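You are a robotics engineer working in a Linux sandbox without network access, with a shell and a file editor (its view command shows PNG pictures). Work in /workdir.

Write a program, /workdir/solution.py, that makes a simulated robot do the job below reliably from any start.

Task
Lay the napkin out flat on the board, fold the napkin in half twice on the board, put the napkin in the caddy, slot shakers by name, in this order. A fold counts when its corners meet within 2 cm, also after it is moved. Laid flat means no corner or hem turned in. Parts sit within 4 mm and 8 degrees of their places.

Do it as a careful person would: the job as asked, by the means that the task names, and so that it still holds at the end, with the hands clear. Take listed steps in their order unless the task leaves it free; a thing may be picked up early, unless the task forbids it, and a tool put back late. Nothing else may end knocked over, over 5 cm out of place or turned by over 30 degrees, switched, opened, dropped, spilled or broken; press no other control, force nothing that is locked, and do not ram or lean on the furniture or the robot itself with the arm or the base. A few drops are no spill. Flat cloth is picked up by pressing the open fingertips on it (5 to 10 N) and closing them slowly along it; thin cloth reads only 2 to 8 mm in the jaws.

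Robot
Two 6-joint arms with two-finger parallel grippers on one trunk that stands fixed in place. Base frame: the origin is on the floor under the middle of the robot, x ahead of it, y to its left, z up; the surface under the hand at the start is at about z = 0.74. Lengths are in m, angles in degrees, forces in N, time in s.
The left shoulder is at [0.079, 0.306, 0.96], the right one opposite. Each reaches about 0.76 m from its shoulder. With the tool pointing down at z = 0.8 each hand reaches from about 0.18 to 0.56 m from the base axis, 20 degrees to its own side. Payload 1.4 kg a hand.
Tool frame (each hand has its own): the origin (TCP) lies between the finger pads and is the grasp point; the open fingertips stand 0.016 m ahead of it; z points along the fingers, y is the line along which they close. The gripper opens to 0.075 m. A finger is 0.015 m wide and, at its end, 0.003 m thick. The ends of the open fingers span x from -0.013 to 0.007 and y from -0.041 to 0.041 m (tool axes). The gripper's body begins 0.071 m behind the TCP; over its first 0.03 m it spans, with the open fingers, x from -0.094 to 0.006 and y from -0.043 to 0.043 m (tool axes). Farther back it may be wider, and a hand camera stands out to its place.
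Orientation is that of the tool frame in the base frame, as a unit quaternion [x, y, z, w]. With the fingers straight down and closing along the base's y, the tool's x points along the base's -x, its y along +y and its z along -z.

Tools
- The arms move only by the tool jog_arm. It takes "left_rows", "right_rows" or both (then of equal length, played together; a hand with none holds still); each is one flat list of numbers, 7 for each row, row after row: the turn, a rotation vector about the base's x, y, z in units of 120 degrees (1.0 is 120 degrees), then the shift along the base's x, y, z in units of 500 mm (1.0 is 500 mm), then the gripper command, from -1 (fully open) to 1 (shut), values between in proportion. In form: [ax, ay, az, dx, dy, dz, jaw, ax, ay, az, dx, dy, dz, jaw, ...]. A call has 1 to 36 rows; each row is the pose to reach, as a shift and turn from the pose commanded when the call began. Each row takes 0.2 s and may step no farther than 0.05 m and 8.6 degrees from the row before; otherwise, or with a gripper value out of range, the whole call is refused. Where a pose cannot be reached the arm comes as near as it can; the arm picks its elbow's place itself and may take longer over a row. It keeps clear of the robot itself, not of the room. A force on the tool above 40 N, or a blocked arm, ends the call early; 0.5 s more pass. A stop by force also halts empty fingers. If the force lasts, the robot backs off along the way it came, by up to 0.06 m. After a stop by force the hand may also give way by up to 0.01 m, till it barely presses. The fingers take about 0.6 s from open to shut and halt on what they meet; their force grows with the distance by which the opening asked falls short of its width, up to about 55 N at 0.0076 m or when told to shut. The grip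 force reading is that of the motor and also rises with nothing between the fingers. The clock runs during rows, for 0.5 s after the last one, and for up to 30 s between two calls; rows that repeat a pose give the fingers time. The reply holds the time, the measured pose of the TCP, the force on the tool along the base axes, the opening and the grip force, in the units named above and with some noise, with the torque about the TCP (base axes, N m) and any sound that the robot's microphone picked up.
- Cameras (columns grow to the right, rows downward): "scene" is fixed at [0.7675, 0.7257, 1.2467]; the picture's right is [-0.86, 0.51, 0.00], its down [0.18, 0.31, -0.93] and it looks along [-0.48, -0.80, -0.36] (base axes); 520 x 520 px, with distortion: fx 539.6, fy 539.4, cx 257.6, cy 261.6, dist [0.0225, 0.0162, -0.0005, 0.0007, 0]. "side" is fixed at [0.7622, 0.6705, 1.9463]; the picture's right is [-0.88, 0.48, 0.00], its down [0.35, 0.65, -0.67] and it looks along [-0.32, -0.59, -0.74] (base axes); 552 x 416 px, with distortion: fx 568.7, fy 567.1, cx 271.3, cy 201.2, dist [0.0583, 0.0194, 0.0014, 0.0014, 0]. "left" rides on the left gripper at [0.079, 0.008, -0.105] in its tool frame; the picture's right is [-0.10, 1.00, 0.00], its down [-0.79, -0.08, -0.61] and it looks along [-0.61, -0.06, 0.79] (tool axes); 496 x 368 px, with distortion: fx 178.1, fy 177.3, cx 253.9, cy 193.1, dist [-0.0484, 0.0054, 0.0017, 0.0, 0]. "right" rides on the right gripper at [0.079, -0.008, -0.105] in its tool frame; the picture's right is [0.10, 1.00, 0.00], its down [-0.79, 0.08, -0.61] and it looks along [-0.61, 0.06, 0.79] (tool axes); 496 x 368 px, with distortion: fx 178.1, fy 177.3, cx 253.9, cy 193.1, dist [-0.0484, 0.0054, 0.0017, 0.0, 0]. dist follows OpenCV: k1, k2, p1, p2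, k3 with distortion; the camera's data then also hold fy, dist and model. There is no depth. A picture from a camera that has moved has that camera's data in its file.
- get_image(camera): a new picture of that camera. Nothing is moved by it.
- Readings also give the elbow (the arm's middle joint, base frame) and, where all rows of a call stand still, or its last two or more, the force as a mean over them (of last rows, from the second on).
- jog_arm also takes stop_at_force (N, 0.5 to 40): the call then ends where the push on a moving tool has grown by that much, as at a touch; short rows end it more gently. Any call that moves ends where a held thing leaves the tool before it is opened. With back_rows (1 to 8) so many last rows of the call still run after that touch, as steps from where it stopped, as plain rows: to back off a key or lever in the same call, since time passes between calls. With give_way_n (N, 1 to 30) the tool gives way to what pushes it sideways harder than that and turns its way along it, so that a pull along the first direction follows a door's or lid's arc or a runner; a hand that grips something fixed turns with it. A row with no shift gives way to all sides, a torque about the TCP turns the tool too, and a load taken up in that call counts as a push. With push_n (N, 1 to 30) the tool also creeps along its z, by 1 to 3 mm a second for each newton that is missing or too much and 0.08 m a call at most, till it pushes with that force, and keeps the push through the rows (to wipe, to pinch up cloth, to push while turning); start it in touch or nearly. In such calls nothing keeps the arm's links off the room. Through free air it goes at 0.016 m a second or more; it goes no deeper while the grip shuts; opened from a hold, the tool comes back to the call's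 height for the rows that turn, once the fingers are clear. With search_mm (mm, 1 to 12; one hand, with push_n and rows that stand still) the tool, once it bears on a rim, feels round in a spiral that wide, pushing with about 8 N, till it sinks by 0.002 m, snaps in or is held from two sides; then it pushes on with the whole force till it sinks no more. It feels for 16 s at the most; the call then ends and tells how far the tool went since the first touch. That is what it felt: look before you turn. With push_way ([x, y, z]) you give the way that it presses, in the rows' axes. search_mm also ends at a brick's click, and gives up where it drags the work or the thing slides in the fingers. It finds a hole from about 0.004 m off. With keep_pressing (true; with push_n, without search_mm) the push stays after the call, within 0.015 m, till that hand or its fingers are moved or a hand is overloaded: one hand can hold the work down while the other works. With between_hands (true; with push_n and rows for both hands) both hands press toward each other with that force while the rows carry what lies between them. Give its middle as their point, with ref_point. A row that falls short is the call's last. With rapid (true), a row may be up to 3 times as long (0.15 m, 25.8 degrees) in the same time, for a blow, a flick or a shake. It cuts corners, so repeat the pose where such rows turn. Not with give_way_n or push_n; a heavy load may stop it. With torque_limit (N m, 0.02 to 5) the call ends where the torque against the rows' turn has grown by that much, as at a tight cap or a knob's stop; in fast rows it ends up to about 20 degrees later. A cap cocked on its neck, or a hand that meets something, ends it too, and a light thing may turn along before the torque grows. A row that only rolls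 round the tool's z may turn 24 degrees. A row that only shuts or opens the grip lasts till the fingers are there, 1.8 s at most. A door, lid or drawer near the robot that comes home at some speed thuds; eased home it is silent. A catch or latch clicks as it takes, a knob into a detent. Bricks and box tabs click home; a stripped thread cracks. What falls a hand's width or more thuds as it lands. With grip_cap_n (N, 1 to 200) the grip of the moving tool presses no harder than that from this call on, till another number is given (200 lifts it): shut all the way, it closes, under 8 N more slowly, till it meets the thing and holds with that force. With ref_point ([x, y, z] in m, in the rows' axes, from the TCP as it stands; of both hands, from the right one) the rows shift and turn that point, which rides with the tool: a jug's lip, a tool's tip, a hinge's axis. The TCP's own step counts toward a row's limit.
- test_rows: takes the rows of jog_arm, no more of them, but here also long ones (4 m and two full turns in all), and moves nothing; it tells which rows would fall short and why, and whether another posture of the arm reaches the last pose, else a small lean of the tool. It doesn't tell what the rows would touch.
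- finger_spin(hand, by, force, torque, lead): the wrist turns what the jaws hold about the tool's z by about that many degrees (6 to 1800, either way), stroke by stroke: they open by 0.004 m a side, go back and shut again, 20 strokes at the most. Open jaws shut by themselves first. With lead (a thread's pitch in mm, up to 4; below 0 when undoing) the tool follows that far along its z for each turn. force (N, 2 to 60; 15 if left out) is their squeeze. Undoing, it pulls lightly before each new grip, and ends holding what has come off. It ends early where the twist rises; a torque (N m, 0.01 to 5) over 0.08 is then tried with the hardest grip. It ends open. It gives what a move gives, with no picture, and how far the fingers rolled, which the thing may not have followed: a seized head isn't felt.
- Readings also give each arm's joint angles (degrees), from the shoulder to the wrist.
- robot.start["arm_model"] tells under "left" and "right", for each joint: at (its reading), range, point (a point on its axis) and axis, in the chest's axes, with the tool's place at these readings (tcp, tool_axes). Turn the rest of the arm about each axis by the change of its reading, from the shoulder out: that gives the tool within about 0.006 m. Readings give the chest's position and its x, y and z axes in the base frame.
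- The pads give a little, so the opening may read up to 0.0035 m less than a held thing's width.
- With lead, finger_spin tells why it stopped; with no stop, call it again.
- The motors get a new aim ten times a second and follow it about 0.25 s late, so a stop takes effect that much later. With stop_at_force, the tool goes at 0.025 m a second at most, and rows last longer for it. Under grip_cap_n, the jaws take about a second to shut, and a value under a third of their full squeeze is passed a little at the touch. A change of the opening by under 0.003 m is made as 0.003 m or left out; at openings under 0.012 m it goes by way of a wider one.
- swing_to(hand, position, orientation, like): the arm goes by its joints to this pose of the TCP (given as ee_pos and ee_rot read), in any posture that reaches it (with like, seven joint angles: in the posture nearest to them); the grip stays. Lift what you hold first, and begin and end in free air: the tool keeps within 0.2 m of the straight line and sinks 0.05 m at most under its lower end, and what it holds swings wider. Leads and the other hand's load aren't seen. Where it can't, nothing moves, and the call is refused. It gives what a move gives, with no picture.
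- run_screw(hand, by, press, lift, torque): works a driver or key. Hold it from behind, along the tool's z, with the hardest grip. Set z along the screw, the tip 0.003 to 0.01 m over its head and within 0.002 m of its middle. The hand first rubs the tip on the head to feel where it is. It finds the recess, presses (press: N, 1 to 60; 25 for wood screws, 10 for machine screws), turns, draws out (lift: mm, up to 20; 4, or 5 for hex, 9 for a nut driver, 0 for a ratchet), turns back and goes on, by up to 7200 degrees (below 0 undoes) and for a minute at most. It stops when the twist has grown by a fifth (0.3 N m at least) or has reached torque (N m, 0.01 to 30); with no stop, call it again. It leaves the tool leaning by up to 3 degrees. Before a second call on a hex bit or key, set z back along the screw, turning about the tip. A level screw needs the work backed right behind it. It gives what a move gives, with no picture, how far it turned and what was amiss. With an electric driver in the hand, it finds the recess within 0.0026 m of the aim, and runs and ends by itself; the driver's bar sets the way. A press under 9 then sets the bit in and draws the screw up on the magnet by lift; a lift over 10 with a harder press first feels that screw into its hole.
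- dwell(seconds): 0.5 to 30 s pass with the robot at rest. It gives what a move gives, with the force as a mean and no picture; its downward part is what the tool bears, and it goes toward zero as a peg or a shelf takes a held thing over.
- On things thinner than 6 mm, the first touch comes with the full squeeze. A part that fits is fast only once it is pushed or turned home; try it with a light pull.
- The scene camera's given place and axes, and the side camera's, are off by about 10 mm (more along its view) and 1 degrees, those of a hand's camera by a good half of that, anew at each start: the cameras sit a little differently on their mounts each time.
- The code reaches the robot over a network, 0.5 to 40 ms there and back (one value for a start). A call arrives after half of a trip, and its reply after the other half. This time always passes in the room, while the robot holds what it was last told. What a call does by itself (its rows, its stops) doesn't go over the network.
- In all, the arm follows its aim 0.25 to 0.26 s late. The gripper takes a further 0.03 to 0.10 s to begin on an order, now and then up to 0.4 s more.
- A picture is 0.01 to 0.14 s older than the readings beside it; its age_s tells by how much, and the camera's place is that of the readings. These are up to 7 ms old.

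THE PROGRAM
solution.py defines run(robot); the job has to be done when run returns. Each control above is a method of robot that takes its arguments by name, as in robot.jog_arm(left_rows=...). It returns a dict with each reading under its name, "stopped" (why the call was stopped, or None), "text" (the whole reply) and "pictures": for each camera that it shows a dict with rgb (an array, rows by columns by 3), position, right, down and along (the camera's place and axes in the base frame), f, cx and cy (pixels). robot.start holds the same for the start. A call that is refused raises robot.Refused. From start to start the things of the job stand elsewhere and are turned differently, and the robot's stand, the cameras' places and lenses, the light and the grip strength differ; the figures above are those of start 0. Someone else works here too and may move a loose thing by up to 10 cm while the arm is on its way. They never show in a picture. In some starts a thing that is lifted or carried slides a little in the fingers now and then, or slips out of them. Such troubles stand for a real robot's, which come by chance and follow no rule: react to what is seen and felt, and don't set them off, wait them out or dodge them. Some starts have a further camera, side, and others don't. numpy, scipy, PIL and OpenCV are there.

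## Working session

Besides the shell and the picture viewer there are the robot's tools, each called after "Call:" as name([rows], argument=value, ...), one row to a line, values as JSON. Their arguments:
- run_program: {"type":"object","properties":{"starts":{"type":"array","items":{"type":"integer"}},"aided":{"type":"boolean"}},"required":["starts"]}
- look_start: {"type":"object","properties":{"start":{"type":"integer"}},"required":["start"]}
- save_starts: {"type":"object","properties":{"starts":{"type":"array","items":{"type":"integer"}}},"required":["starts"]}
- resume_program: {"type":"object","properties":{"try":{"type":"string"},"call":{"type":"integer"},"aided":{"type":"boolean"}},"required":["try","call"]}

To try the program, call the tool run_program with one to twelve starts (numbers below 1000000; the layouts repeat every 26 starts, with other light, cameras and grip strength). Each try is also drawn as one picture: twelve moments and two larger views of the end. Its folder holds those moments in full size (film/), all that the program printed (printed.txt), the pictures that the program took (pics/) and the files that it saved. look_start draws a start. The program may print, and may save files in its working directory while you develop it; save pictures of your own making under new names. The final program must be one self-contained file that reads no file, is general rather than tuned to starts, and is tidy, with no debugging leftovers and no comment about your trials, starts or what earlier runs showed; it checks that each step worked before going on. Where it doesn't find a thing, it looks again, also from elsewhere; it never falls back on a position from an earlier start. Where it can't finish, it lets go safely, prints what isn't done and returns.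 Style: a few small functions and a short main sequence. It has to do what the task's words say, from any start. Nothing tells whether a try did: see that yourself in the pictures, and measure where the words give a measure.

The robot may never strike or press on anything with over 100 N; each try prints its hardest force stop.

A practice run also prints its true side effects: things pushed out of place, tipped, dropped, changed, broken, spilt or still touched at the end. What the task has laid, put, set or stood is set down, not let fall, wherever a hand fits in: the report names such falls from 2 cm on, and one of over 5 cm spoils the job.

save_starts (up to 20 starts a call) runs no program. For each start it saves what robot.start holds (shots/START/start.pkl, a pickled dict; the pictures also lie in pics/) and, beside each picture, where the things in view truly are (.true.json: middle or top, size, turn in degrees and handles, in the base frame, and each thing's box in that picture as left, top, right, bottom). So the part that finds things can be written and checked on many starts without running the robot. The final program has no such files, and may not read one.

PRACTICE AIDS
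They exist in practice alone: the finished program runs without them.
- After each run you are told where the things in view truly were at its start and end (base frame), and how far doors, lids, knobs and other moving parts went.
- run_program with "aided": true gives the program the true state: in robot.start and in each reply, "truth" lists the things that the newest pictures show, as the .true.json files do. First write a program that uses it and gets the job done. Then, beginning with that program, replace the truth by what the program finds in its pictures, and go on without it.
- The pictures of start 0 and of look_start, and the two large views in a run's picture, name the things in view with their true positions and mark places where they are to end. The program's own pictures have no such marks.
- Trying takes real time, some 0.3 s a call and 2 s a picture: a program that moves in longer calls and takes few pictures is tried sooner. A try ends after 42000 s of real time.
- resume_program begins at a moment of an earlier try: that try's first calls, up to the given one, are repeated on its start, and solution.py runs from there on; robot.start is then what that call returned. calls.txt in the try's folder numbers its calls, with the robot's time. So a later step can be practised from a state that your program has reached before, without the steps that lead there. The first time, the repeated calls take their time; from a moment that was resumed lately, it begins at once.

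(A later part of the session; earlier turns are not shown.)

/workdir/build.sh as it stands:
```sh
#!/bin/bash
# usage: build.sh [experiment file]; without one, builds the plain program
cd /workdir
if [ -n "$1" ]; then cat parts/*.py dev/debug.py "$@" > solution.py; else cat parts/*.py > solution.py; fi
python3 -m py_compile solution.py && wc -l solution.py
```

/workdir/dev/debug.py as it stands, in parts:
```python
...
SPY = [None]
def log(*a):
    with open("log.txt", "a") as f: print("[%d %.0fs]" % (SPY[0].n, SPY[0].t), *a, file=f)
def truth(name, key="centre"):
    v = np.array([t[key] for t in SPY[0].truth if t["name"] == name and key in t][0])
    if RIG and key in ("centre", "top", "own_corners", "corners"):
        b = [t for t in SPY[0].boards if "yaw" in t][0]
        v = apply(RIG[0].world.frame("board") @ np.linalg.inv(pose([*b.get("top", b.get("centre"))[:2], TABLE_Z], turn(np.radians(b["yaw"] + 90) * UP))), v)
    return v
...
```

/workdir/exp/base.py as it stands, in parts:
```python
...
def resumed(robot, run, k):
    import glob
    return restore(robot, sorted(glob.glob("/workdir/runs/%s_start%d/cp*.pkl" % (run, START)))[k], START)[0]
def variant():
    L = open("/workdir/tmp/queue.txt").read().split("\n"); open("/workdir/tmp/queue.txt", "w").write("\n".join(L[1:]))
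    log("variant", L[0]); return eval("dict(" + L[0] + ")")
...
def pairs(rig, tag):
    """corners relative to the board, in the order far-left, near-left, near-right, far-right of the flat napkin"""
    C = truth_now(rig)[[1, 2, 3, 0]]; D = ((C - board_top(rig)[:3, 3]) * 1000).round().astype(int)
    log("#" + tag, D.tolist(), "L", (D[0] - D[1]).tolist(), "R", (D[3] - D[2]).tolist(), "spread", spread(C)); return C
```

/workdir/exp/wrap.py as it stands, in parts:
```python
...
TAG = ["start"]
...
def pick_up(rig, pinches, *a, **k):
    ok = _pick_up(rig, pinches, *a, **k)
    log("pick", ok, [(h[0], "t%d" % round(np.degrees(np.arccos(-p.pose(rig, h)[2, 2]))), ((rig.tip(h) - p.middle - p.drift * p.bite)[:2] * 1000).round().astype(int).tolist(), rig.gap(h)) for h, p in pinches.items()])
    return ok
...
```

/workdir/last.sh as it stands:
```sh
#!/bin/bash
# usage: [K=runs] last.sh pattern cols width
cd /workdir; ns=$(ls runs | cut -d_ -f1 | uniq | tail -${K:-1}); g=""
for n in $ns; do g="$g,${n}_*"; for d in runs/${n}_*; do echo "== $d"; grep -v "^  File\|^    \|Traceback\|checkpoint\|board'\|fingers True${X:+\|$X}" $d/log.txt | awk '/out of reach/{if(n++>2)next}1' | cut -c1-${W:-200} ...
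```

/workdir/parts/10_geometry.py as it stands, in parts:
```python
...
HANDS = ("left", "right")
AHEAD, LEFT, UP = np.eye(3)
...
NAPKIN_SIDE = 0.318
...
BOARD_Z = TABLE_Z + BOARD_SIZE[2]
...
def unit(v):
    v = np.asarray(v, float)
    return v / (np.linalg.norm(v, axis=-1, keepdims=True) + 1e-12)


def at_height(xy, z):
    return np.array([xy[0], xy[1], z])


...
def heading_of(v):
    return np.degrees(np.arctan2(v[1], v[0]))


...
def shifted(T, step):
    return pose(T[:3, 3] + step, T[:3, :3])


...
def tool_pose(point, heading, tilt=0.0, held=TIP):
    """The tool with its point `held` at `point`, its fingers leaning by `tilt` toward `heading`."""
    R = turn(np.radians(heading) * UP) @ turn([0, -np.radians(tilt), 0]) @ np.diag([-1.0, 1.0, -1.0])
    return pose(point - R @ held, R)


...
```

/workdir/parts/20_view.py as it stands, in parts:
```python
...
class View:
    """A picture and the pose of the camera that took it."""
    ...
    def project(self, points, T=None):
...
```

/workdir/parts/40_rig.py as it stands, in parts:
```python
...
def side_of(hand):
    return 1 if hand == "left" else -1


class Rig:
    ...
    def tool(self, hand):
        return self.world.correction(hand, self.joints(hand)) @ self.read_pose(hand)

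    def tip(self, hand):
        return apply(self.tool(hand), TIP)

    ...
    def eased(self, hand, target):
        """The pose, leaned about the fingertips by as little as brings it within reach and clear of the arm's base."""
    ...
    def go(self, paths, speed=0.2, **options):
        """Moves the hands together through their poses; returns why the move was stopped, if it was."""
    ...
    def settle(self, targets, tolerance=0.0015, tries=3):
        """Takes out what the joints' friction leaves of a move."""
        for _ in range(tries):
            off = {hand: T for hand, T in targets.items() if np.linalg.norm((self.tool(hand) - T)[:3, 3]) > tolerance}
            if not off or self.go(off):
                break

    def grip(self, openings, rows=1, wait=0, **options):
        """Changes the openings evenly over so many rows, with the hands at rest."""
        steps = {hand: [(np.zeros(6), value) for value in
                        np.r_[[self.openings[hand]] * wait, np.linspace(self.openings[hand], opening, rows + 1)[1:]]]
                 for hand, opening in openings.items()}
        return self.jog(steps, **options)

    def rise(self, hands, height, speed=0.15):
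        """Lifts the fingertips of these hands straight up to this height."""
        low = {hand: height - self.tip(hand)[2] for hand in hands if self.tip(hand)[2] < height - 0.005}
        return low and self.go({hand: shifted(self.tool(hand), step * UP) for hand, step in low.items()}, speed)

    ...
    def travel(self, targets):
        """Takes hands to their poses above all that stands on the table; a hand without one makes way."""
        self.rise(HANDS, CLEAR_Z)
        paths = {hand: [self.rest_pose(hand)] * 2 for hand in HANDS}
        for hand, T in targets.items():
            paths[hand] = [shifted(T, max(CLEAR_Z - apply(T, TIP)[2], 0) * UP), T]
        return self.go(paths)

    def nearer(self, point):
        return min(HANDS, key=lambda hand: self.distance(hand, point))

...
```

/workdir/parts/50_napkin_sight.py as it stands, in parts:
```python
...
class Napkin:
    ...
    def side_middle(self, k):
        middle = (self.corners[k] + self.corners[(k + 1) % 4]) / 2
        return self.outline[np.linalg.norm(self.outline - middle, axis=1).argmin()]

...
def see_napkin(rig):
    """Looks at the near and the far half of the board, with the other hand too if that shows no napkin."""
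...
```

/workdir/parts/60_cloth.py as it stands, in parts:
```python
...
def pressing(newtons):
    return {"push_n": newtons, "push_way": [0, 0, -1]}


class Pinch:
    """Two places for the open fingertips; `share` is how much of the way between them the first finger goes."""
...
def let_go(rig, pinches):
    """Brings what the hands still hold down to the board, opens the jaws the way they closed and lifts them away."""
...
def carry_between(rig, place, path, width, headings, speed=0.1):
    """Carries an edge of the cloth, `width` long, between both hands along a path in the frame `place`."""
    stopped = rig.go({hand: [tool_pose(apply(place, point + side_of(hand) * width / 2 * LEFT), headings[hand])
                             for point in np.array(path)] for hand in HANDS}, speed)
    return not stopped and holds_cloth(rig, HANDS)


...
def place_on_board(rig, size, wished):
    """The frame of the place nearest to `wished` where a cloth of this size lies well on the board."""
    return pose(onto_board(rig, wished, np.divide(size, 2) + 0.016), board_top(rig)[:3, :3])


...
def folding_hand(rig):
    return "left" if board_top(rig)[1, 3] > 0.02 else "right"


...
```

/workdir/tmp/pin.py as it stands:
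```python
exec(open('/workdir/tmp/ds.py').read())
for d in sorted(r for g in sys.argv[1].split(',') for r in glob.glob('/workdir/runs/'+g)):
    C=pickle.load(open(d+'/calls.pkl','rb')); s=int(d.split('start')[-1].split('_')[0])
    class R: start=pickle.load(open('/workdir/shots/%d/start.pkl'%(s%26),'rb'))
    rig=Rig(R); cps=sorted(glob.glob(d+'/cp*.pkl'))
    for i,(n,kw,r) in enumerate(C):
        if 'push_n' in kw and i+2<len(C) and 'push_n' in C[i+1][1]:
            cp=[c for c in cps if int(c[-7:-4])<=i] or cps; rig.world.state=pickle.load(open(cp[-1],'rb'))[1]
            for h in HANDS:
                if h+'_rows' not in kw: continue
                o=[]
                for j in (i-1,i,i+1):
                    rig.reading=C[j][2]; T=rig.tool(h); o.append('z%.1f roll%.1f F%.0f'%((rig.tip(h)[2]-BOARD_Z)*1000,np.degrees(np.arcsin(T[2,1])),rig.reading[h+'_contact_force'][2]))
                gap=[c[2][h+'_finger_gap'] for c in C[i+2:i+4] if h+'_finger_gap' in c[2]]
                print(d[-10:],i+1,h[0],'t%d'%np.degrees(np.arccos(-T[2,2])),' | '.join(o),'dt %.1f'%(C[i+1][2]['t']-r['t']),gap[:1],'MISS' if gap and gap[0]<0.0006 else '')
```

Call:
resume_program(try="065_start9", call=163, aided=true)

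```text
start 9: the program ran to its end; ended at 281 s after 44 calls; force stops 0; side effects: none; picture: runs/069_start9/film.png
truly, at the start (base frame, m): napkin middle [0.436, 0.174, 0.776], its own corners [[0.573, 0.097, 0.774], [0.563, 0.211, 0.793], [0.315, 0.196, 0.763], [0.329, 0.057, 0.763]], 40% lying open; board top [0.441, 0.137, 0.762], turned -90.0 degrees; caddy top [0.403, -0.22, 0.746], turned -90.0 degrees; cheese shaker middle [0.464, 0.389, 0.788], turned -164.0 degrees; chili shaker middle [0.338, 0.529, 0.788], turned 32.0 degrees; basil shaker middle [0.505, 0.513, 0.788], turned -115.0 degrees; garlic shaker middle [0.311, 0.392, 0.788], turned -165.0 degrees; fennel shaker middle [0.425, 0.504, 0.788], turned -175.0 degrees; board middle [0.441, 0.137, 0.751], turned -90.0 degrees; shaker stand middle [0.405, 0.459, 0.753], turned -91.0 degrees; caddy middle [0.439, -0.22, 0.755], turned -90.0 degrees
truly, at the end (base frame, m): napkin middle [0.418, 0.18, 0.768], its own corners [[0.46, 0.277, 0.764], [0.493, 0.253, 0.765], [0.482, 0.284, 0.767], [0.543, 0.087, 0.763]], 35% lying open; board top [0.441, 0.137, 0.762], turned -90.0 degrees; caddy top [0.403, -0.22, 0.746], turned -90.0 degrees; cheese shaker middle [0.464, 0.389, 0.788], turned -164.0 degrees; chili shaker middle [0.338, 0.529, 0.788], turned 32.0 degrees; basil shaker middle [0.505, 0.513, 0.788], turned -115.0 degrees; garlic shaker middle [0.311, 0.392, 0.788], turned -165.0 degrees; fennel shaker middle [0.425, 0.504, 0.788], turned -175.0 degrees; board middle [0.441, 0.137, 0.751], turned -90.0 degrees; shaker stand middle [0.405, 0.459, 0.753], turned -91.0 degrees; caddy middle [0.439, -0.22, 0.755], turned -90.0 degrees
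```

Call:
resume_program(try="065_start14", call=175, aided=true)

```text
start 14: the program ran to its end; ended at 289 s after 40 calls; force stops 0; side effects: none; picture: runs/070_start14/film.png
truly, at the start (base frame, m): napkin middle [0.396, 0.222, 0.775], its own corners [[0.543, 0.162, 0.776], [0.494, 0.35, 0.763], [0.271, 0.222, 0.763], [0.297, 0.1, 0.763]], 44% lying open; board top [0.402, 0.197, 0.762], turned -89.0 degrees; caddy top [0.353, -0.17, 0.746], turned -90.0 degrees; cheese shaker middle [0.458, 0.458, 0.788], turned -66.0 degrees; chili shaker middle [0.266, 0.518, 0.788], turned 17.0 degrees; basil shaker middle [0.473, 0.543, 0.788], turned -91.0 degrees; garlic shaker middle [0.326, 0.467, 0.788], turned -91.0 degrees; fennel shaker middle [0.408, 0.574, 0.788], turned -41.0 degrees; caddy middle [0.389, -0.17, 0.755], turned -90.0 degrees; board middle [0.402, 0.197, 0.751], turned -89.0 degrees; shaker stand middle [0.397, 0.505, 0.753], turned -91.0 degrees
truly, at the end (base frame, m): napkin middle [0.405, 0.227, 0.769], its own corners [[0.455, 0.301, 0.784], [0.489, 0.277, 0.767], [0.484, 0.296, 0.769], [0.424, 0.228, 0.797]], 26% lying open; board top [0.402, 0.197, 0.762], turned -89.0 degrees; caddy top [0.353, -0.17, 0.746], turned -90.0 degrees; cheese shaker middle [0.458, 0.458, 0.788], turned -66.0 degrees; chili shaker middle [0.266, 0.518, 0.788], turned 17.0 degrees; basil shaker middle [0.473, 0.543, 0.788], turned -91.0 degrees; garlic shaker middle [0.326, 0.467, 0.788], turned -91.0 degrees; fennel shaker middle [0.408, 0.574, 0.788], turned -41.0 degrees; board middle [0.402, 0.197, 0.751], turned -89.0 degrees; shaker stand middle [0.397, 0.505, 0.753], turned -91.0 degrees; caddy middle [0.389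, -0.17, 0.755], turned -90.0 degrees
```

Call:
resume_program(try="065_start5", call=180, aided=true)

```text
start 5: the program ran to its end; ended at 296 s after 42 calls; force stops 0; side effects: none; picture: runs/071_start5/film.png
truly, at the start (base frame, m): napkin middle [0.366, 0.384, 0.776], its own corners [[0.508, 0.328, 0.775], [0.465, 0.517, 0.763], [0.239, 0.374, 0.763], [0.28, 0.25, 0.763]], 43% lying open; board top [0.359, 0.344, 0.762], turned -87.0 degrees; caddy top [0.303, -0.02, 0.746], turned -90.0 degrees; cheese shaker middle [0.437, 0.629, 0.788], turned -135.0 degrees; chili shaker middle [0.246, 0.72, 0.788], turned -86.0 degrees; basil shaker middle [0.443, 0.71, 0.788], turned 69.0 degrees; garlic shaker middle [0.234, 0.647, 0.788], turned -176.0 degrees; fennel shaker middle [0.312, 0.719, 0.788], turned 149.0 degrees; caddy middle [0.339, -0.02, 0.755], turned -90.0 degrees; board middle [0.359, 0.344, 0.751], turned -87.0 degrees; shaker stand middle [0.344, 0.686, 0.753], turned -86.0 degrees
truly, at the end (base frame, m): napkin middle [0.415, 0.412, 0.773], its own corners [[0.435, 0.472, 0.766], [0.453, 0.515, 0.763], [0.431, 0.536, 0.763], [0.308, 0.388, 0.763]], 25% lying open; board top [0.359, 0.344, 0.762], turned -87.0 degrees; caddy top [0.303, -0.02, 0.746], turned -90.0 degrees; cheese shaker middle [0.437, 0.629, 0.788], turned -135.0 degrees; chili shaker middle [0.246, 0.72, 0.788], turned -86.0 degrees; basil shaker middle [0.443, 0.71, 0.788], turned 69.0 degrees; garlic shaker middle [0.234, 0.647, 0.788], turned -176.0 degrees; fennel shaker middle [0.312, 0.719, 0.788], turned 149.0 degrees; board middle [0.359, 0.344, 0.751], turned -87.0 degrees; shaker stand middle [0.344, 0.686, 0.753],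 turned -86.0 degrees; caddy middle [0.339, -0.02, 0.755], turned -90.0 degrees
```

```bash
cd /workdir && K=5 W=170 X='@start' ./last.sh 's*fold*' 5 340
```

```text
== runs/067_start12
[5 88s] #flat [[161, 172, 1], [-155, 181, 1], [-157, -127, 1], [156, -145, 2]] L [316, -9, 0] R [313, -18, 1] spread 451
[5 88s] mid err [-1.  8. -1.] [ 2. 11. -2.]
[15 110s] pick False [('l', 't39', [13, -10], 0.0018), ('r', 't0', [6, -1], 0.0)]
[22 121s] @fold_l z[2 1 1 1] open 0.96 err [1 3 3 0] A0.94 [299 304 310 315] b[2 4 3 4]
[23 121s] #strip [[156, 173, 1], [-148, 180, 1], [-149, -129, 1], [164, -144, 2]] L [304, -7, 0] R [313, -15, 1] spread 449
[32 133s] pick True [('r', 't4', [4, -6], 0.0023)]
[40 146s] @fold_a z[11  1  1  1] open 0.50 err [  3   5 129  99] A0.48 [301 157 282 138] b[ 1  5 18  5]
[41 146s] #square [[158, 172, 1], [-149, 183, 1], [-1, 3, 1], [56, 49, 11]] L [307, -11, 0] R [57, 46, 10] spread 308
== runs/068_start11
[5 161s] #flat [[154, 169, 1], [-160, 192, 1], [-174, -125, 1], [142, -147, 1]] L [314, -23, 0] R [316, -22, 0] spread 453
[5 161s] mid err [ 2.  7. -1.] [-1. 12. -1.]
[15 182s] pick True [('l', 't9', [6, -4], 0.0017), ('r', 't0', [4, -3], 0.0019)]
[23 198s] @fold_l z[9 1 3 1] open 0.53 err [  5 141 137   2] A0.51 [167 319 157 309] b[10  0  3  0]
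[24 198s] #strip [[-16, 129, 1], [10, 120, 3], [-46, -182, 1], [-25, -191, 9]] L [-26, 9, -2] R [21, -9, 8] spread 320
[30 208s] pick True [('r', 't4', [0, -6], 0.0031)]
[38 226s] @fold_a z[14  1  2  3] open 0.27 err [  2 126 130 104] A0.25 [166 147 176 140] b[7 1 2 4]
[39 226s] #square [[-15, 128, 1], [10, 119, 2], [-57, 66, 3], [-3, 82, 14]] L [-25, 9, -1] R [54, 16, 11] spread 86
== runs/069_start9
[5 216s] #flat [[133, 139, 1], [-186, 125, 1], [-166, -187, 1], [152, -177, 1]] L [319, 14, 0] R [318, 10, 0] spread 453
[5 216s] mid err [ 2.  9. -1.] [ 1. 10. -1.]
[14 230s] STOPPED stopped in row 7 (right hand): the held thing left the tool; the commanded pose is now the measured one
[16 232s] pick True [('l', 't0', [-2, 3], 0.0018), ('r', 't0', [-3, 0], 0.0015)]
[25 250s] @fold_l z[1 3 6 1] open 0.56 err [  1 145 137   1] A0.53 [146 322 164 315] b[12 -2  2 -2]
[26 250s] #strip [[50, 148, 3], [41, 169, 6], [61, -149, 1], [32, -172, 1]] L [9, -21, -3] R [-29, -23, 0] spread 341
[35 262s] pick True [('l', 't4', [0, -12], 0.0018)]
[43 280s] @fold_a z[2 3 5 1] open 0.35 err [  1 117 194   3] A0.33 [138 161 202 206] b[28  0 -1  5]
[44 280s] #square [[50, 117, 3], [39, 148, 5], [103, -48, 1], [17, 140, 2]] L [11, -31, -2] R [-86, 188, 1] spread 207
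== runs/070_start14
[5 222s] #flat [[156, 140, 1], [-164, 131, 1], [-148, -181, 1], [168, -176, 3]] L [320, 9, 0] R [316, 5, 2] spread 452
[5 222s] mid err [-2.  9. -1.] [ 3.  9. -2.]
[15 242s] pick True [('l', 't0', [-2, 0], 0.002), ('r', 't3', [-1, -1], 0.002)]
[24 260s] @fold_l z[2 5 7 2] open 0.53 err [  0 145 130   1] A0.50 [145 322 145 315] b[10  0 -1 12]
[25 260s] #strip [[87, 114, 5], [82, 132, 7], [86, -184, 2], [69, -206, 2]] L [5, -18, -2] R [-17, -22, 0] spread 338
[31 270s] pick True [('l', 't4', [1, -8], 0.002)]
[39 289s] @fold_a z[22  5  7 35] open 0.26 err [  1 111 115 105] A0.24 [145 142 165 143] b[-2253    -9     0     9]
[40 289s] #square [[87, 80, 5], [82, 99, 7], [22, 31, 35], [53, 104, 22]] L [5, -19, -2] R [31, 73, -13] spread 94
== runs/071_start5
[5 233s] #flat [[148, 146, 1], [-167, 129, 1], [-145, -180, 1], [170, -174, 1]] L [315, 17, 0] R [315, 6, 0] spread 453
[5 233s] mid err [-4.  7. -1.] [ 1. 10. -1.]
[15 253s] pick True [('l', 't0', [-1, 2], 0.0018), ('r', 't27', [16, 21], 0.0008)]
[23 272s] @fold_l z[1 1 1 1] open 0.38 err [  3   3 143   2] A0.36 [196 166 143 245] b[  2 -30   8   6]
[24 272s] #strip [[107, 170, 1], [95, 189, 1], [-51, 48, 1], [176, -47, 1]] L [12, -19, 0] R [227, -95, 0] spread 249
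[33 284s] pick True [('l', 't4', [6, -4], 0.0022)]
[41 296s] @fold_a z[4 1 1 1] open 0.25 err [ 3  3 83 77] A0.23 [188  80 183 122] b[  3 -19   0 -25]
[42 296s] #square [[99, 168, 1], [78, 190, 1], [-50, 46, 1], [80, 126, 4]] L [21, -22, 0] R [130, 80, 3] spread 192
```

View /workdir/tmp/m.png

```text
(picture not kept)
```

```bash
cd /workdir && cat > exp/f5.py <<'E'
def stroke2(rig, start, end, down, along):
    hand = rig.nearer(start); above = {hand: rig.eased(hand, tool_pose(start + 0.015 * UP, 0))}
    rig.openings[hand] = 0.0; rig.travel(above); rig.settle(above, 0.002)
    rig.grip({hand: 0.0}, rows=8, **pressing(down)); t0 = rig.tip(hand)
    for share in (1, 0.7): rig.go({hand: shifted(rig.tool(hand), share * (end - rig.tip(hand)) * [1, 1, 0])}, 0.04, **pressing(along))
    log("stroke", ((end - start)[:2] * 1000).round(), ((t0 - start) * 1000).round(), ((rig.tip(hand) - end) * 1000).round(), rig.reading[hand + "_contact_force"])
    rig.rise([hand], BOARD_Z + 0.03, 0.08)
def experiment(robot):
    v = variant(); rig = resumed(robot, v["run"], 1)
    C = pairs(rig, "strip"); TAG[0] = "slid"
    for top, bottom, side in ((0, 1, 1), (3, 2, -1)):
        a = at_height(C[top], BOARD_Z) + 0.014 * np.array([-1, -side, 0])
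        stroke2(rig, a, a + (C[bottom] - C[top]) * [1, 1, 0], v["down"], v["along"]); C = pairs(rig, "after")
    see_napkin(rig)
E
./build.sh exp/base.py exp/wrap.py exp/f5.py
cat > tmp/queue.txt <<'E'
run="069",down=4,along=2
run="070",down=4,along=2
run="068",down=4,along=2
E
ls runs/069*/cp*
```

```text
1082 solution.py
runs/069_start9/cp004.pkl
runs/069_start9/cp025.pkl
runs/069_start9/cp043.pkl
```

Call:
resume_program(try="069_start9", call=26, aided=true)

```text
start 9: the program ran to its end; ended at 87 s after 30 calls; force stops 0; side effects: napkin on the floor; picture: runs/072_start9/film.png
truly, at the start (base frame, m): napkin middle [0.436, 0.174, 0.776], its own corners [[0.573, 0.097, 0.774], [0.563, 0.211, 0.793], [0.315, 0.196, 0.763], [0.329, 0.057, 0.763]], 40% lying open; board top [0.441, 0.137, 0.762], turned -90.0 degrees; caddy top [0.403, -0.22, 0.746], turned -90.0 degrees; cheese shaker middle [0.464, 0.389, 0.788], turned -164.0 degrees; chili shaker middle [0.338, 0.529, 0.788], turned 32.0 degrees; basil shaker middle [0.505, 0.513, 0.788], turned -115.0 degrees; garlic shaker middle [0.311, 0.392, 0.788], turned -165.0 degrees; fennel shaker middle [0.425, 0.504, 0.788], turned -175.0 degrees; board middle [0.441, 0.137, 0.751], turned -90.0 degrees; shaker stand middle [0.405, 0.459, 0.753], turned -91.0 degrees; caddy middle [0.439, -0.22, 0.755], turned -90.0 degrees
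truly, at the end (base frame, m): napkin middle [0.275, -0.04, 0.026], its own corners [[0.349, -0.172, 0.001], [0.308, 0.083, 0.009], [0.176, -0.011, 0.047], [0.23, -0.149, 0.009]], 30% lying open; board top [0.441, 0.137, 0.762], turned -90.0 degrees; caddy top [0.403, -0.22, 0.746], turned -90.0 degrees; cheese shaker middle [0.464, 0.389, 0.788], turned -164.0 degrees; chili shaker middle [0.338, 0.529, 0.788], turned 32.0 degrees; basil shaker middle [0.505, 0.513, 0.788], turned -115.0 degrees; garlic shaker middle [0.311, 0.392, 0.788], turned -165.0 degrees; fennel shaker middle [0.425, 0.504, 0.788], turned -175.0 degrees; board middle [0.441, 0.137, 0.751], turned -90.0 degrees; shaker stand middle [0.405, 0.459, 0.753], turned -91.0 degrees; caddy middle [0.439, -0.22, 0.755], turned -90.0 degrees
```

```bash
cd /workdir && W=170 ./last.sh; head -5 runs/069_start9/calls.txt | cut -c1-150; tail -2 runs/069_start9/calls.txt | cut -c1-150
```

```text
== runs/072_start9
[0 0s] variant run="069",down=4,along=2
[1 0s] #strip [[138, 71, 38], [-128, 60, 1], [-121, -104, 1], [155, -175, 1]] L [266, 11, 37] R [276, -71, 0] spread 368
[8 56s] stroke [-266.  -11.] [1. 0. 6.] [ 7. -4.  6.] [0.1, -1.4, 8.6]
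[10 57s] #after [[-136, 75, 14], [-214, 3, -173], [-164, -182, 1], [60, 17, 1]] L [78, 72, 187] R [224, 199, 0] spread 324
[19 74s] stroke [-224. -199.] [ 2. -1.  5.] [ 2. -1.  8.] [1.3, 0.0, 4.9]
[21 76s] #after [[-174, -63, -694], [-264, -157, -715], [-203, -284, -742], [-194, -201, -559]] L [90, 94, 21] R [9, 83, 183] spread 228
<run_path>.Unfinished: the napkin is not to be seen on the board

1 3.7 s jog_arm
2 3.7 s get_image
3 3.8 s get_image
4 5.8 s jog_arm
5 5.8 s get_image
206 280.2 s get_image
207 280.6 s get_image
```

```bash
cd /workdir && cat > tmp/queue.txt <<'E'
run="069",down=4,along=2
run="070",down=4,along=2
E
```

```text
(no output)
```

Call:
resume_program(try="069_start9", call=189, aided=true)

```text
start 9: the program ran to its end; ended at 278 s after 23 calls; force stops 0; side effects: none; picture: runs/073_start9/film.png
truly, at the start (base frame, m): napkin middle [0.436, 0.174, 0.776], its own corners [[0.573, 0.097, 0.774], [0.563, 0.211, 0.793], [0.315, 0.196, 0.763], [0.329, 0.057, 0.763]], 40% lying open; board top [0.441, 0.137, 0.762], turned -90.0 degrees; caddy top [0.403, -0.22, 0.746], turned -90.0 degrees; cheese shaker middle [0.464, 0.389, 0.788], turned -164.0 degrees; chili shaker middle [0.338, 0.529, 0.788], turned 32.0 degrees; basil shaker middle [0.505, 0.513, 0.788], turned -115.0 degrees; garlic shaker middle [0.311, 0.392, 0.788], turned -165.0 degrees; fennel shaker middle [0.425, 0.504, 0.788], turned -175.0 degrees; board middle [0.441, 0.137, 0.751], turned -90.0 degrees; shaker stand middle [0.405, 0.459, 0.753], turned -91.0 degrees; caddy middle [0.439, -0.22, 0.755], turned -90.0 degrees
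truly, at the end (base frame, m): napkin middle [0.418, 0.158, 0.764], its own corners [[0.507, 0.003, 0.763], [0.478, 0.308, 0.765], [0.469, 0.327, 0.767], [0.531, 0.033, 0.763]], 54% lying open; board top [0.441, 0.137, 0.762], turned -90.0 degrees; caddy top [0.403, -0.22, 0.746], turned -90.0 degrees; cheese shaker middle [0.464, 0.389, 0.788], turned -164.0 degrees; chili shaker middle [0.338, 0.529, 0.788], turned 32.0 degrees; basil shaker middle [0.505, 0.513, 0.788], turned -115.0 degrees; garlic shaker middle [0.311, 0.392, 0.788], turned -165.0 degrees; fennel shaker middle [0.425, 0.504, 0.788], turned -175.0 degrees; board middle [0.441, 0.137, 0.751], turned -90.0 degrees; shaker stand middle [0.405, 0.459, 0.753], turned -91.0 degrees; caddy middle [0.439, -0.22, 0.755], turned -90.0 degrees
```

Call:
resume_program(try="070_start14", call=200, aided=true)

```text
start 14: the program ran to its end; ended at 284 s after 21 calls; force stops 0; side effects: none; picture: runs/074_start14/film.png
truly, at the start (base frame, m): napkin middle [0.396, 0.222, 0.775], its own corners [[0.543, 0.162, 0.776], [0.494, 0.35, 0.763], [0.271, 0.222, 0.763], [0.297, 0.1, 0.763]], 44% lying open; board top [0.402, 0.197, 0.762], turned -89.0 degrees; caddy top [0.353, -0.17, 0.746], turned -90.0 degrees; cheese shaker middle [0.458, 0.458, 0.788], turned -66.0 degrees; chili shaker middle [0.266, 0.518, 0.788], turned 17.0 degrees; basil shaker middle [0.473, 0.543, 0.788], turned -91.0 degrees; garlic shaker middle [0.326, 0.467, 0.788], turned -91.0 degrees; fennel shaker middle [0.408, 0.574, 0.788], turned -41.0 degrees; caddy middle [0.389, -0.17, 0.755], turned -90.0 degrees; board middle [0.402, 0.197, 0.751], turned -89.0 degrees; shaker stand middle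 [0.397, 0.505, 0.753], turned -91.0 degrees
truly, at the end (base frame, m): napkin middle [0.412, 0.178, 0.764], its own corners [[0.49, 0.016, 0.765], [0.482, 0.325, 0.767], [0.476, 0.343, 0.768], [0.505, 0.034, 0.764]], 53% lying open; board top [0.402, 0.197, 0.762], turned -89.0 degrees; caddy top [0.353, -0.17, 0.746], turned -90.0 degrees; cheese shaker middle [0.458, 0.458, 0.788], turned -66.0 degrees; chili shaker middle [0.266, 0.518, 0.788], turned 17.0 degrees; basil shaker middle [0.473, 0.543, 0.788], turned -91.0 degrees; garlic shaker middle [0.326, 0.467, 0.788], turned -91.0 degrees; fennel shaker middle [0.408, 0.574, 0.788], turned -41.0 degrees; board middle [0.402, 0.197, 0.751], turned -89.0 degrees; shaker stand middle [0.397, 0.505, 0.753], turned -91.0 degrees; caddy middle [0.389, -0.17, 0.755], turned -90.0 degrees
```

```bash
cd /workdir && K=2 W=170 ./last.sh 's*' 2 400
```

```text
== runs/073_start9
[0 0s] variant run="069",down=4,along=2
[1 0s] #strip [[50, 148, 3], [41, 169, 6], [61, -149, 1], [32, -172, 1]] L [9, -21, -3] R [-29, -23, 0] spread 341
[8 259s] stroke [-8. 21.] [3. 0. 5.] [ 2. -1.  6.] [2.7, -0.4, 4.9]
[10 260s] #after [[36, 169, 2], [28, 188, 6], [70, -128, 1], [44, -153, 1]] L [8, -19, -4] R [-26, -25, 0] spread 342
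[16 270s] stroke [27. 25.] [3. 2. 5.] [ 2. -0.  6.] [2.1, 1.2, 4.3]
[18 271s] #after [[34, 172, 3], [25, 190, 5], [92, -102, 1], [68, -133, 1]] L [9, -18, -2] R [-24, -31, 0] spread 326
[23 278s] @slid z[1 3 5 1] open 0.54 err [  0 146 138   1] A0.52 [147 323 165 299] b[11 -1  3 -4]
== runs/074_start14
[0 0s] variant run="070",down=4,along=2
[1 0s] #strip [[87, 114, 5], [82, 132, 7], [86, -184, 2], [69, -206, 2]] L [5, -18, -2] R [-17, -22, 0] spread 338
[5 267s] stroke [-6. 18.] [0. 1. 5.] [ 2. -2.  5.] [3.5, -1.6, 5.0]
[7 268s] #after [[81, 128, 4], [75, 146, 6], [93, -172, 2], [76, -194, 2]] L [6, -18, -2] R [-17, -22, 0] spread 340
[14 278s] stroke [17. 22.] [ 1. -1.  6.] [-1. -5.  6.] [7.2, -4.5, 3.7]
[16 279s] #after [[81, 128, 5], [75, 146, 6], [102, -163, 2], [87, -181, 3]] L [6, -18, -1] R [-15, -18, 1] spread 327
[21 284s] @slid z[3 5 6 2] open 0.53 err [  0 146 132   0] A0.50 [146 321 133 326] b[ 9 -1  0  9]
```

View /workdir/tmp/m.png

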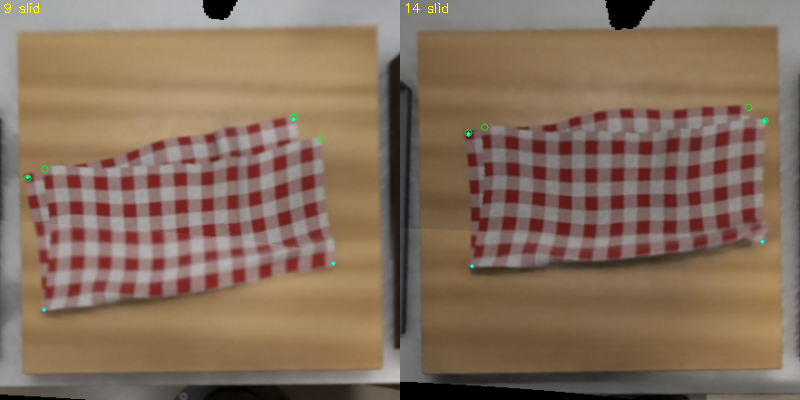

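```bash
cd /workdir && cat > exp/f6.py <<'E'
def fold1(rig, napkin, bite, inset):
    middles = {"left": napkin.side_middle(0), "right": napkin.side_middle(2)}
    along = unit(middles["left"] - middles["right"]); across = bite / 2 * np.cross(along, UP)
    pinches = {}
    for hand, middle in middles.items():
        point = middle - inset * side_of(hand) * along
        pinches[hand] = Pinch(point - across, point + across, -90 * side_of(hand))
    if pick_up(rig, pinches):
        place = place_on_board(rig, (NAPKIN_SIDE / 2 + 0.01, NAPKIN_SIDE), (0.41, 0.15 * side_of(folding_hand(rig))))
        width = np.linalg.norm(rig.tip("left") - rig.tip("right"))
        rig.rise(HANDS, BOARD_Z + 0.17, 0.1); pairs(rig, "hang")
        path = [(0.13, 0, 0.17), (0.11, 0, 0.135), (0.03, 0, 0.08), (-0.035, 0, 0.025), (-0.06, 0, 0.008)]
        carry_between(rig, place, path, width, {hand: heading_of(-side_of(hand) * place[:3, 1]) for hand in HANDS})
    let_go(rig, pinches)
def fold2(rig, napkin, bite, off=0.0):
    l, r = napkin.side_middle(0), napkin.side_middle(2); along = unit(l - r); mid = (l + r) / 2 + off * AHEAD
    hand = rig.nearer(mid); p = Pinch(mid - bite / 2 * along, mid + bite / 2 * along, 0)
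    if pick_up(rig, {hand: p}):
        rig.rise([hand], BOARD_Z + 0.17, 0.08); pairs(rig, "hang2"); snap2("hang2")
        path = [(0.13, 0.17), (0.11, 0.135), (0.03, 0.08), (-0.035, 0.025), (-0.06, 0.01)]
        rig.go({hand: [tool_pose(mid + s * along + z * UP, p.heading) for s, z in path]}, 0.08)
    let_go(rig, {hand: p})
def snap2(tag):
    im = SPY[0].get_image(camera="scene")["pictures"]["scene"]; v = View(im); u = v.project(truth("napkin", "own_corners").mean(0) + 0.05 * UP).astype(int)
    a = np.pad(im["rgb"], ((120, 120), (120, 120), (0, 0)))[u[1] + 20:u[1] + 220, u[0] + 20:u[0] + 220]
    cv2.imwrite("s%03d_fold%s.png" % (SPY[0].n, tag), cv2.resize(a, (440, 440))[..., ::-1])
def experiment(robot):
    v = variant(); rig = resumed(robot, "065", -1)
    n = see_napkin(rig); TAG[0] = "fold1"
    fold1(rig, n, v["bite"], v.get("inset", 0.016)); n = see_napkin(rig); pairs(rig, "strip"); TAG[0] = "fold2"
    fold2(rig, n, v["bite2"]); see_napkin(rig); pairs(rig, "square")
E
./build.sh exp/base.py exp/wrap.py exp/f6.py
cat > tmp/queue.txt <<'E'
bite=0.055,bite2=0.056
bite=0.055,bite2=0.056
bite=0.055,bite2=0.056
E
python3 tmp/pin.py '06[789]_*' '070_*' 2>&1 | tail -12 | cut -c1-160
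```

```text
1099 solution.py
67_start12 13 l t42 z6.9 roll-0.0 F4 | z6.0 roll0.8 F7 | z5.9 roll2.7 F8 dt 9.5 [0.0018] 
67_start12 13 r t2 z14.1 roll-0.2 F0 | z4.1 roll-0.6 F4 | z3.2 roll-1.7 F9 dt 9.5 [0.0] MISS
67_start12 30 r t3 z15.3 roll4.0 F1 | z5.2 roll3.8 F3 | z3.3 roll2.9 F8 dt 3.7 [0.0023] 
68_start11 13 l t9 z11.7 roll-0.2 F-1 | z3.6 roll0.8 F3 | z2.3 roll2.2 F8 dt 8.9 [0.0017] 
68_start11 13 r t1 z14.0 roll-0.1 F1 | z5.0 roll-0.1 F6 | z4.2 roll-1.0 F10 dt 8.9 [0.0019] 
68_start11 28 r t4 z15.0 roll4.2 F2 | z5.9 roll4.2 F7 | z4.6 roll4.2 F9 dt 3.7 [0.0031] 
069_start9 13 l t1 z12.3 roll0.2 F1 | z4.8 roll0.4 F5 | z6.2 roll0.4 F-0 dt 3.3 [0.0018] 
069_start9 13 r t0 z8.6 roll0.5 F-1 | z2.4 roll-0.1 F5 | z3.9 roll-0.6 F-0 dt 3.3 [0.0015] 
069_start9 33 l t1 z11.7 roll3.9 F1 | z7.3 roll3.4 F5 | z5.8 roll0.3 F9 dt 3.7 [0.0018] 
```

Call:
resume_program(try="065_start9", call=163, aided=true)

```text
start 9: the program ran to its end; ended at 292 s after 41 calls; force stops 0; side effects: none; picture: runs/075_start9/film.png
truly, at the start (base frame, m): napkin middle [0.436, 0.174, 0.776], its own corners [[0.573, 0.097, 0.774], [0.563, 0.211, 0.793], [0.315, 0.196, 0.763], [0.329, 0.057, 0.763]], 40% lying open; board top [0.441, 0.137, 0.762], turned -90.0 degrees; caddy top [0.403, -0.22, 0.746], turned -90.0 degrees; cheese shaker middle [0.464, 0.389, 0.788], turned -164.0 degrees; chili shaker middle [0.338, 0.529, 0.788], turned 32.0 degrees; basil shaker middle [0.505, 0.513, 0.788], turned -115.0 degrees; garlic shaker middle [0.311, 0.392, 0.788], turned -165.0 degrees; fennel shaker middle [0.425, 0.504, 0.788], turned -175.0 degrees; board middle [0.441, 0.137, 0.751], turned -90.0 degrees; shaker stand middle [0.405, 0.459, 0.753], turned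 -91.0 degrees; caddy middle [0.439, -0.22, 0.755], turned -90.0 degrees
truly, at the end (base frame, m): napkin middle [0.417, 0.149, 0.767], its own corners [[0.523, 0.198, 0.763], [0.489, 0.22, 0.764], [0.473, 0.236, 0.77], [0.493, 0.228, 0.763]], 27% lying open; board top [0.441, 0.137, 0.762], turned -90.0 degrees; caddy top [0.403, -0.22, 0.746], turned -90.0 degrees; cheese shaker middle [0.464, 0.389, 0.788], turned -164.0 degrees; chili shaker middle [0.338, 0.529, 0.788], turned 32.0 degrees; basil shaker middle [0.505, 0.513, 0.788], turned -115.0 degrees; garlic shaker middle [0.311, 0.392, 0.788], turned -165.0 degrees; fennel shaker middle [0.425, 0.504, 0.788], turned -175.0 degrees; board middle [0.441, 0.137, 0.751], turned -90.0 degrees; shaker stand middle [0.405, 0.459, 0.753], turned -91.0 degrees; caddy middle [0.439, -0.22, 0.755], turned -90.0 degrees
```

Call:
resume_program(try="065_start14", call=175, aided=true)

```text
start 14: the program ran to its end; ended at 293 s after 46 calls; force stops 0; side effects: none; picture: runs/076_start14/film.png
truly, at the start (base frame, m): napkin middle [0.396, 0.222, 0.775], its own corners [[0.543, 0.162, 0.776], [0.494, 0.35, 0.763], [0.271, 0.222, 0.763], [0.297, 0.1, 0.763]], 44% lying open; board top [0.402, 0.197, 0.762], turned -89.0 degrees; caddy top [0.353, -0.17, 0.746], turned -90.0 degrees; cheese shaker middle [0.458, 0.458, 0.788], turned -66.0 degrees; chili shaker middle [0.266, 0.518, 0.788], turned 17.0 degrees; basil shaker middle [0.473, 0.543, 0.788], turned -91.0 degrees; garlic shaker middle [0.326, 0.467, 0.788], turned -91.0 degrees; fennel shaker middle [0.408, 0.574, 0.788], turned -41.0 degrees; caddy middle [0.389, -0.17, 0.755], turned -90.0 degrees; board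 middle [0.402, 0.197, 0.751], turned -89.0 degrees; shaker stand middle [0.397, 0.505, 0.753], turned -91.0 degrees
truly, at the end (base frame, m): napkin middle [0.425, 0.176, 0.769], its own corners [[0.492, 0.241, 0.763], [0.472, 0.252, 0.766], [0.462, 0.261, 0.763], [0.477, 0.257, 0.763]], 22% lying open; board top [0.402, 0.197, 0.762], turned -89.0 degrees; caddy top [0.353, -0.17, 0.746], turned -90.0 degrees; cheese shaker middle [0.458, 0.458, 0.788], turned -66.0 degrees; chili shaker middle [0.266, 0.518, 0.788], turned 17.0 degrees; basil shaker middle [0.473, 0.543, 0.788], turned -91.0 degrees; garlic shaker middle [0.326, 0.467, 0.788], turned -91.0 degrees; fennel shaker middle [0.408, 0.574, 0.788], turned -41.0 degrees; board middle [0.402, 0.197, 0.751], turned -89.0 degrees; shaker stand middle [0.397, 0.505, 0.753], turned -91.0 degrees; caddy middle [0.389, -0.17, 0.755], turned -90.0 degrees
```

Call:
resume_program(try="065_start11", call=113, aided=true)

```text
start 11: the program ran to its end; ended at 240 s after 42 calls; force stops 0; side effects: none; picture: runs/077_start11/film.png
truly, at the start (base frame, m): napkin middle [0.53, -0.154, 0.775], its own corners [[0.679, -0.209, 0.777], [0.632, -0.024, 0.763], [0.412, -0.16, 0.763], [0.441, -0.286, 0.763]], 44% lying open; board top [0.504, -0.099, 0.762], turned -93.0 degrees; caddy top [0.453, -0.47, 0.746], turned -90.0 degrees; cheese shaker middle [0.649, 0.159, 0.778], turned -107.0 degrees; chili shaker middle [0.396, 0.263, 0.788], turned -92.0 degrees; basil shaker middle [0.622, 0.279, 0.778], turned 14.0 degrees; garlic shaker middle [0.418, 0.155, 0.788], turned 117.0 degrees; fennel shaker middle [0.547, 0.232, 0.788], turned -118.0 degrees; board middle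 [0.504, -0.099, 0.751], turned -93.0 degrees; shaker stand middle [0.462, 0.216, 0.753], turned -88.0 degrees; caddy middle [0.489, -0.47, 0.755], turned -90.0 degrees
truly, at the end (base frame, m): napkin middle [0.426, -0.121, 0.768], its own corners [[0.543, -0.102, 0.763], [0.5, -0.064, 0.765], [0.509, -0.041, 0.764], [0.513, -0.074, 0.763]], 28% lying open; board top [0.504, -0.099, 0.762], turned -93.0 degrees; caddy top [0.453, -0.47, 0.746], turned -90.0 degrees; cheese shaker middle [0.649, 0.159, 0.778], turned -107.0 degrees; chili shaker middle [0.396, 0.263, 0.788], turned -92.0 degrees; basil shaker middle [0.622, 0.279, 0.778], turned 14.0 degrees; garlic shaker middle [0.418, 0.155, 0.788], turned 117.0 degrees; fennel shaker middle [0.547, 0.232, 0.788], turned -118.0 degrees; board middle [0.504, -0.099, 0.751], turned -93.0 degrees; shaker stand middle [0.462, 0.216, 0.753], turned -88.0 degrees; caddy middle [0.489, -0.47, 0.755], turned -90.0 degrees
```

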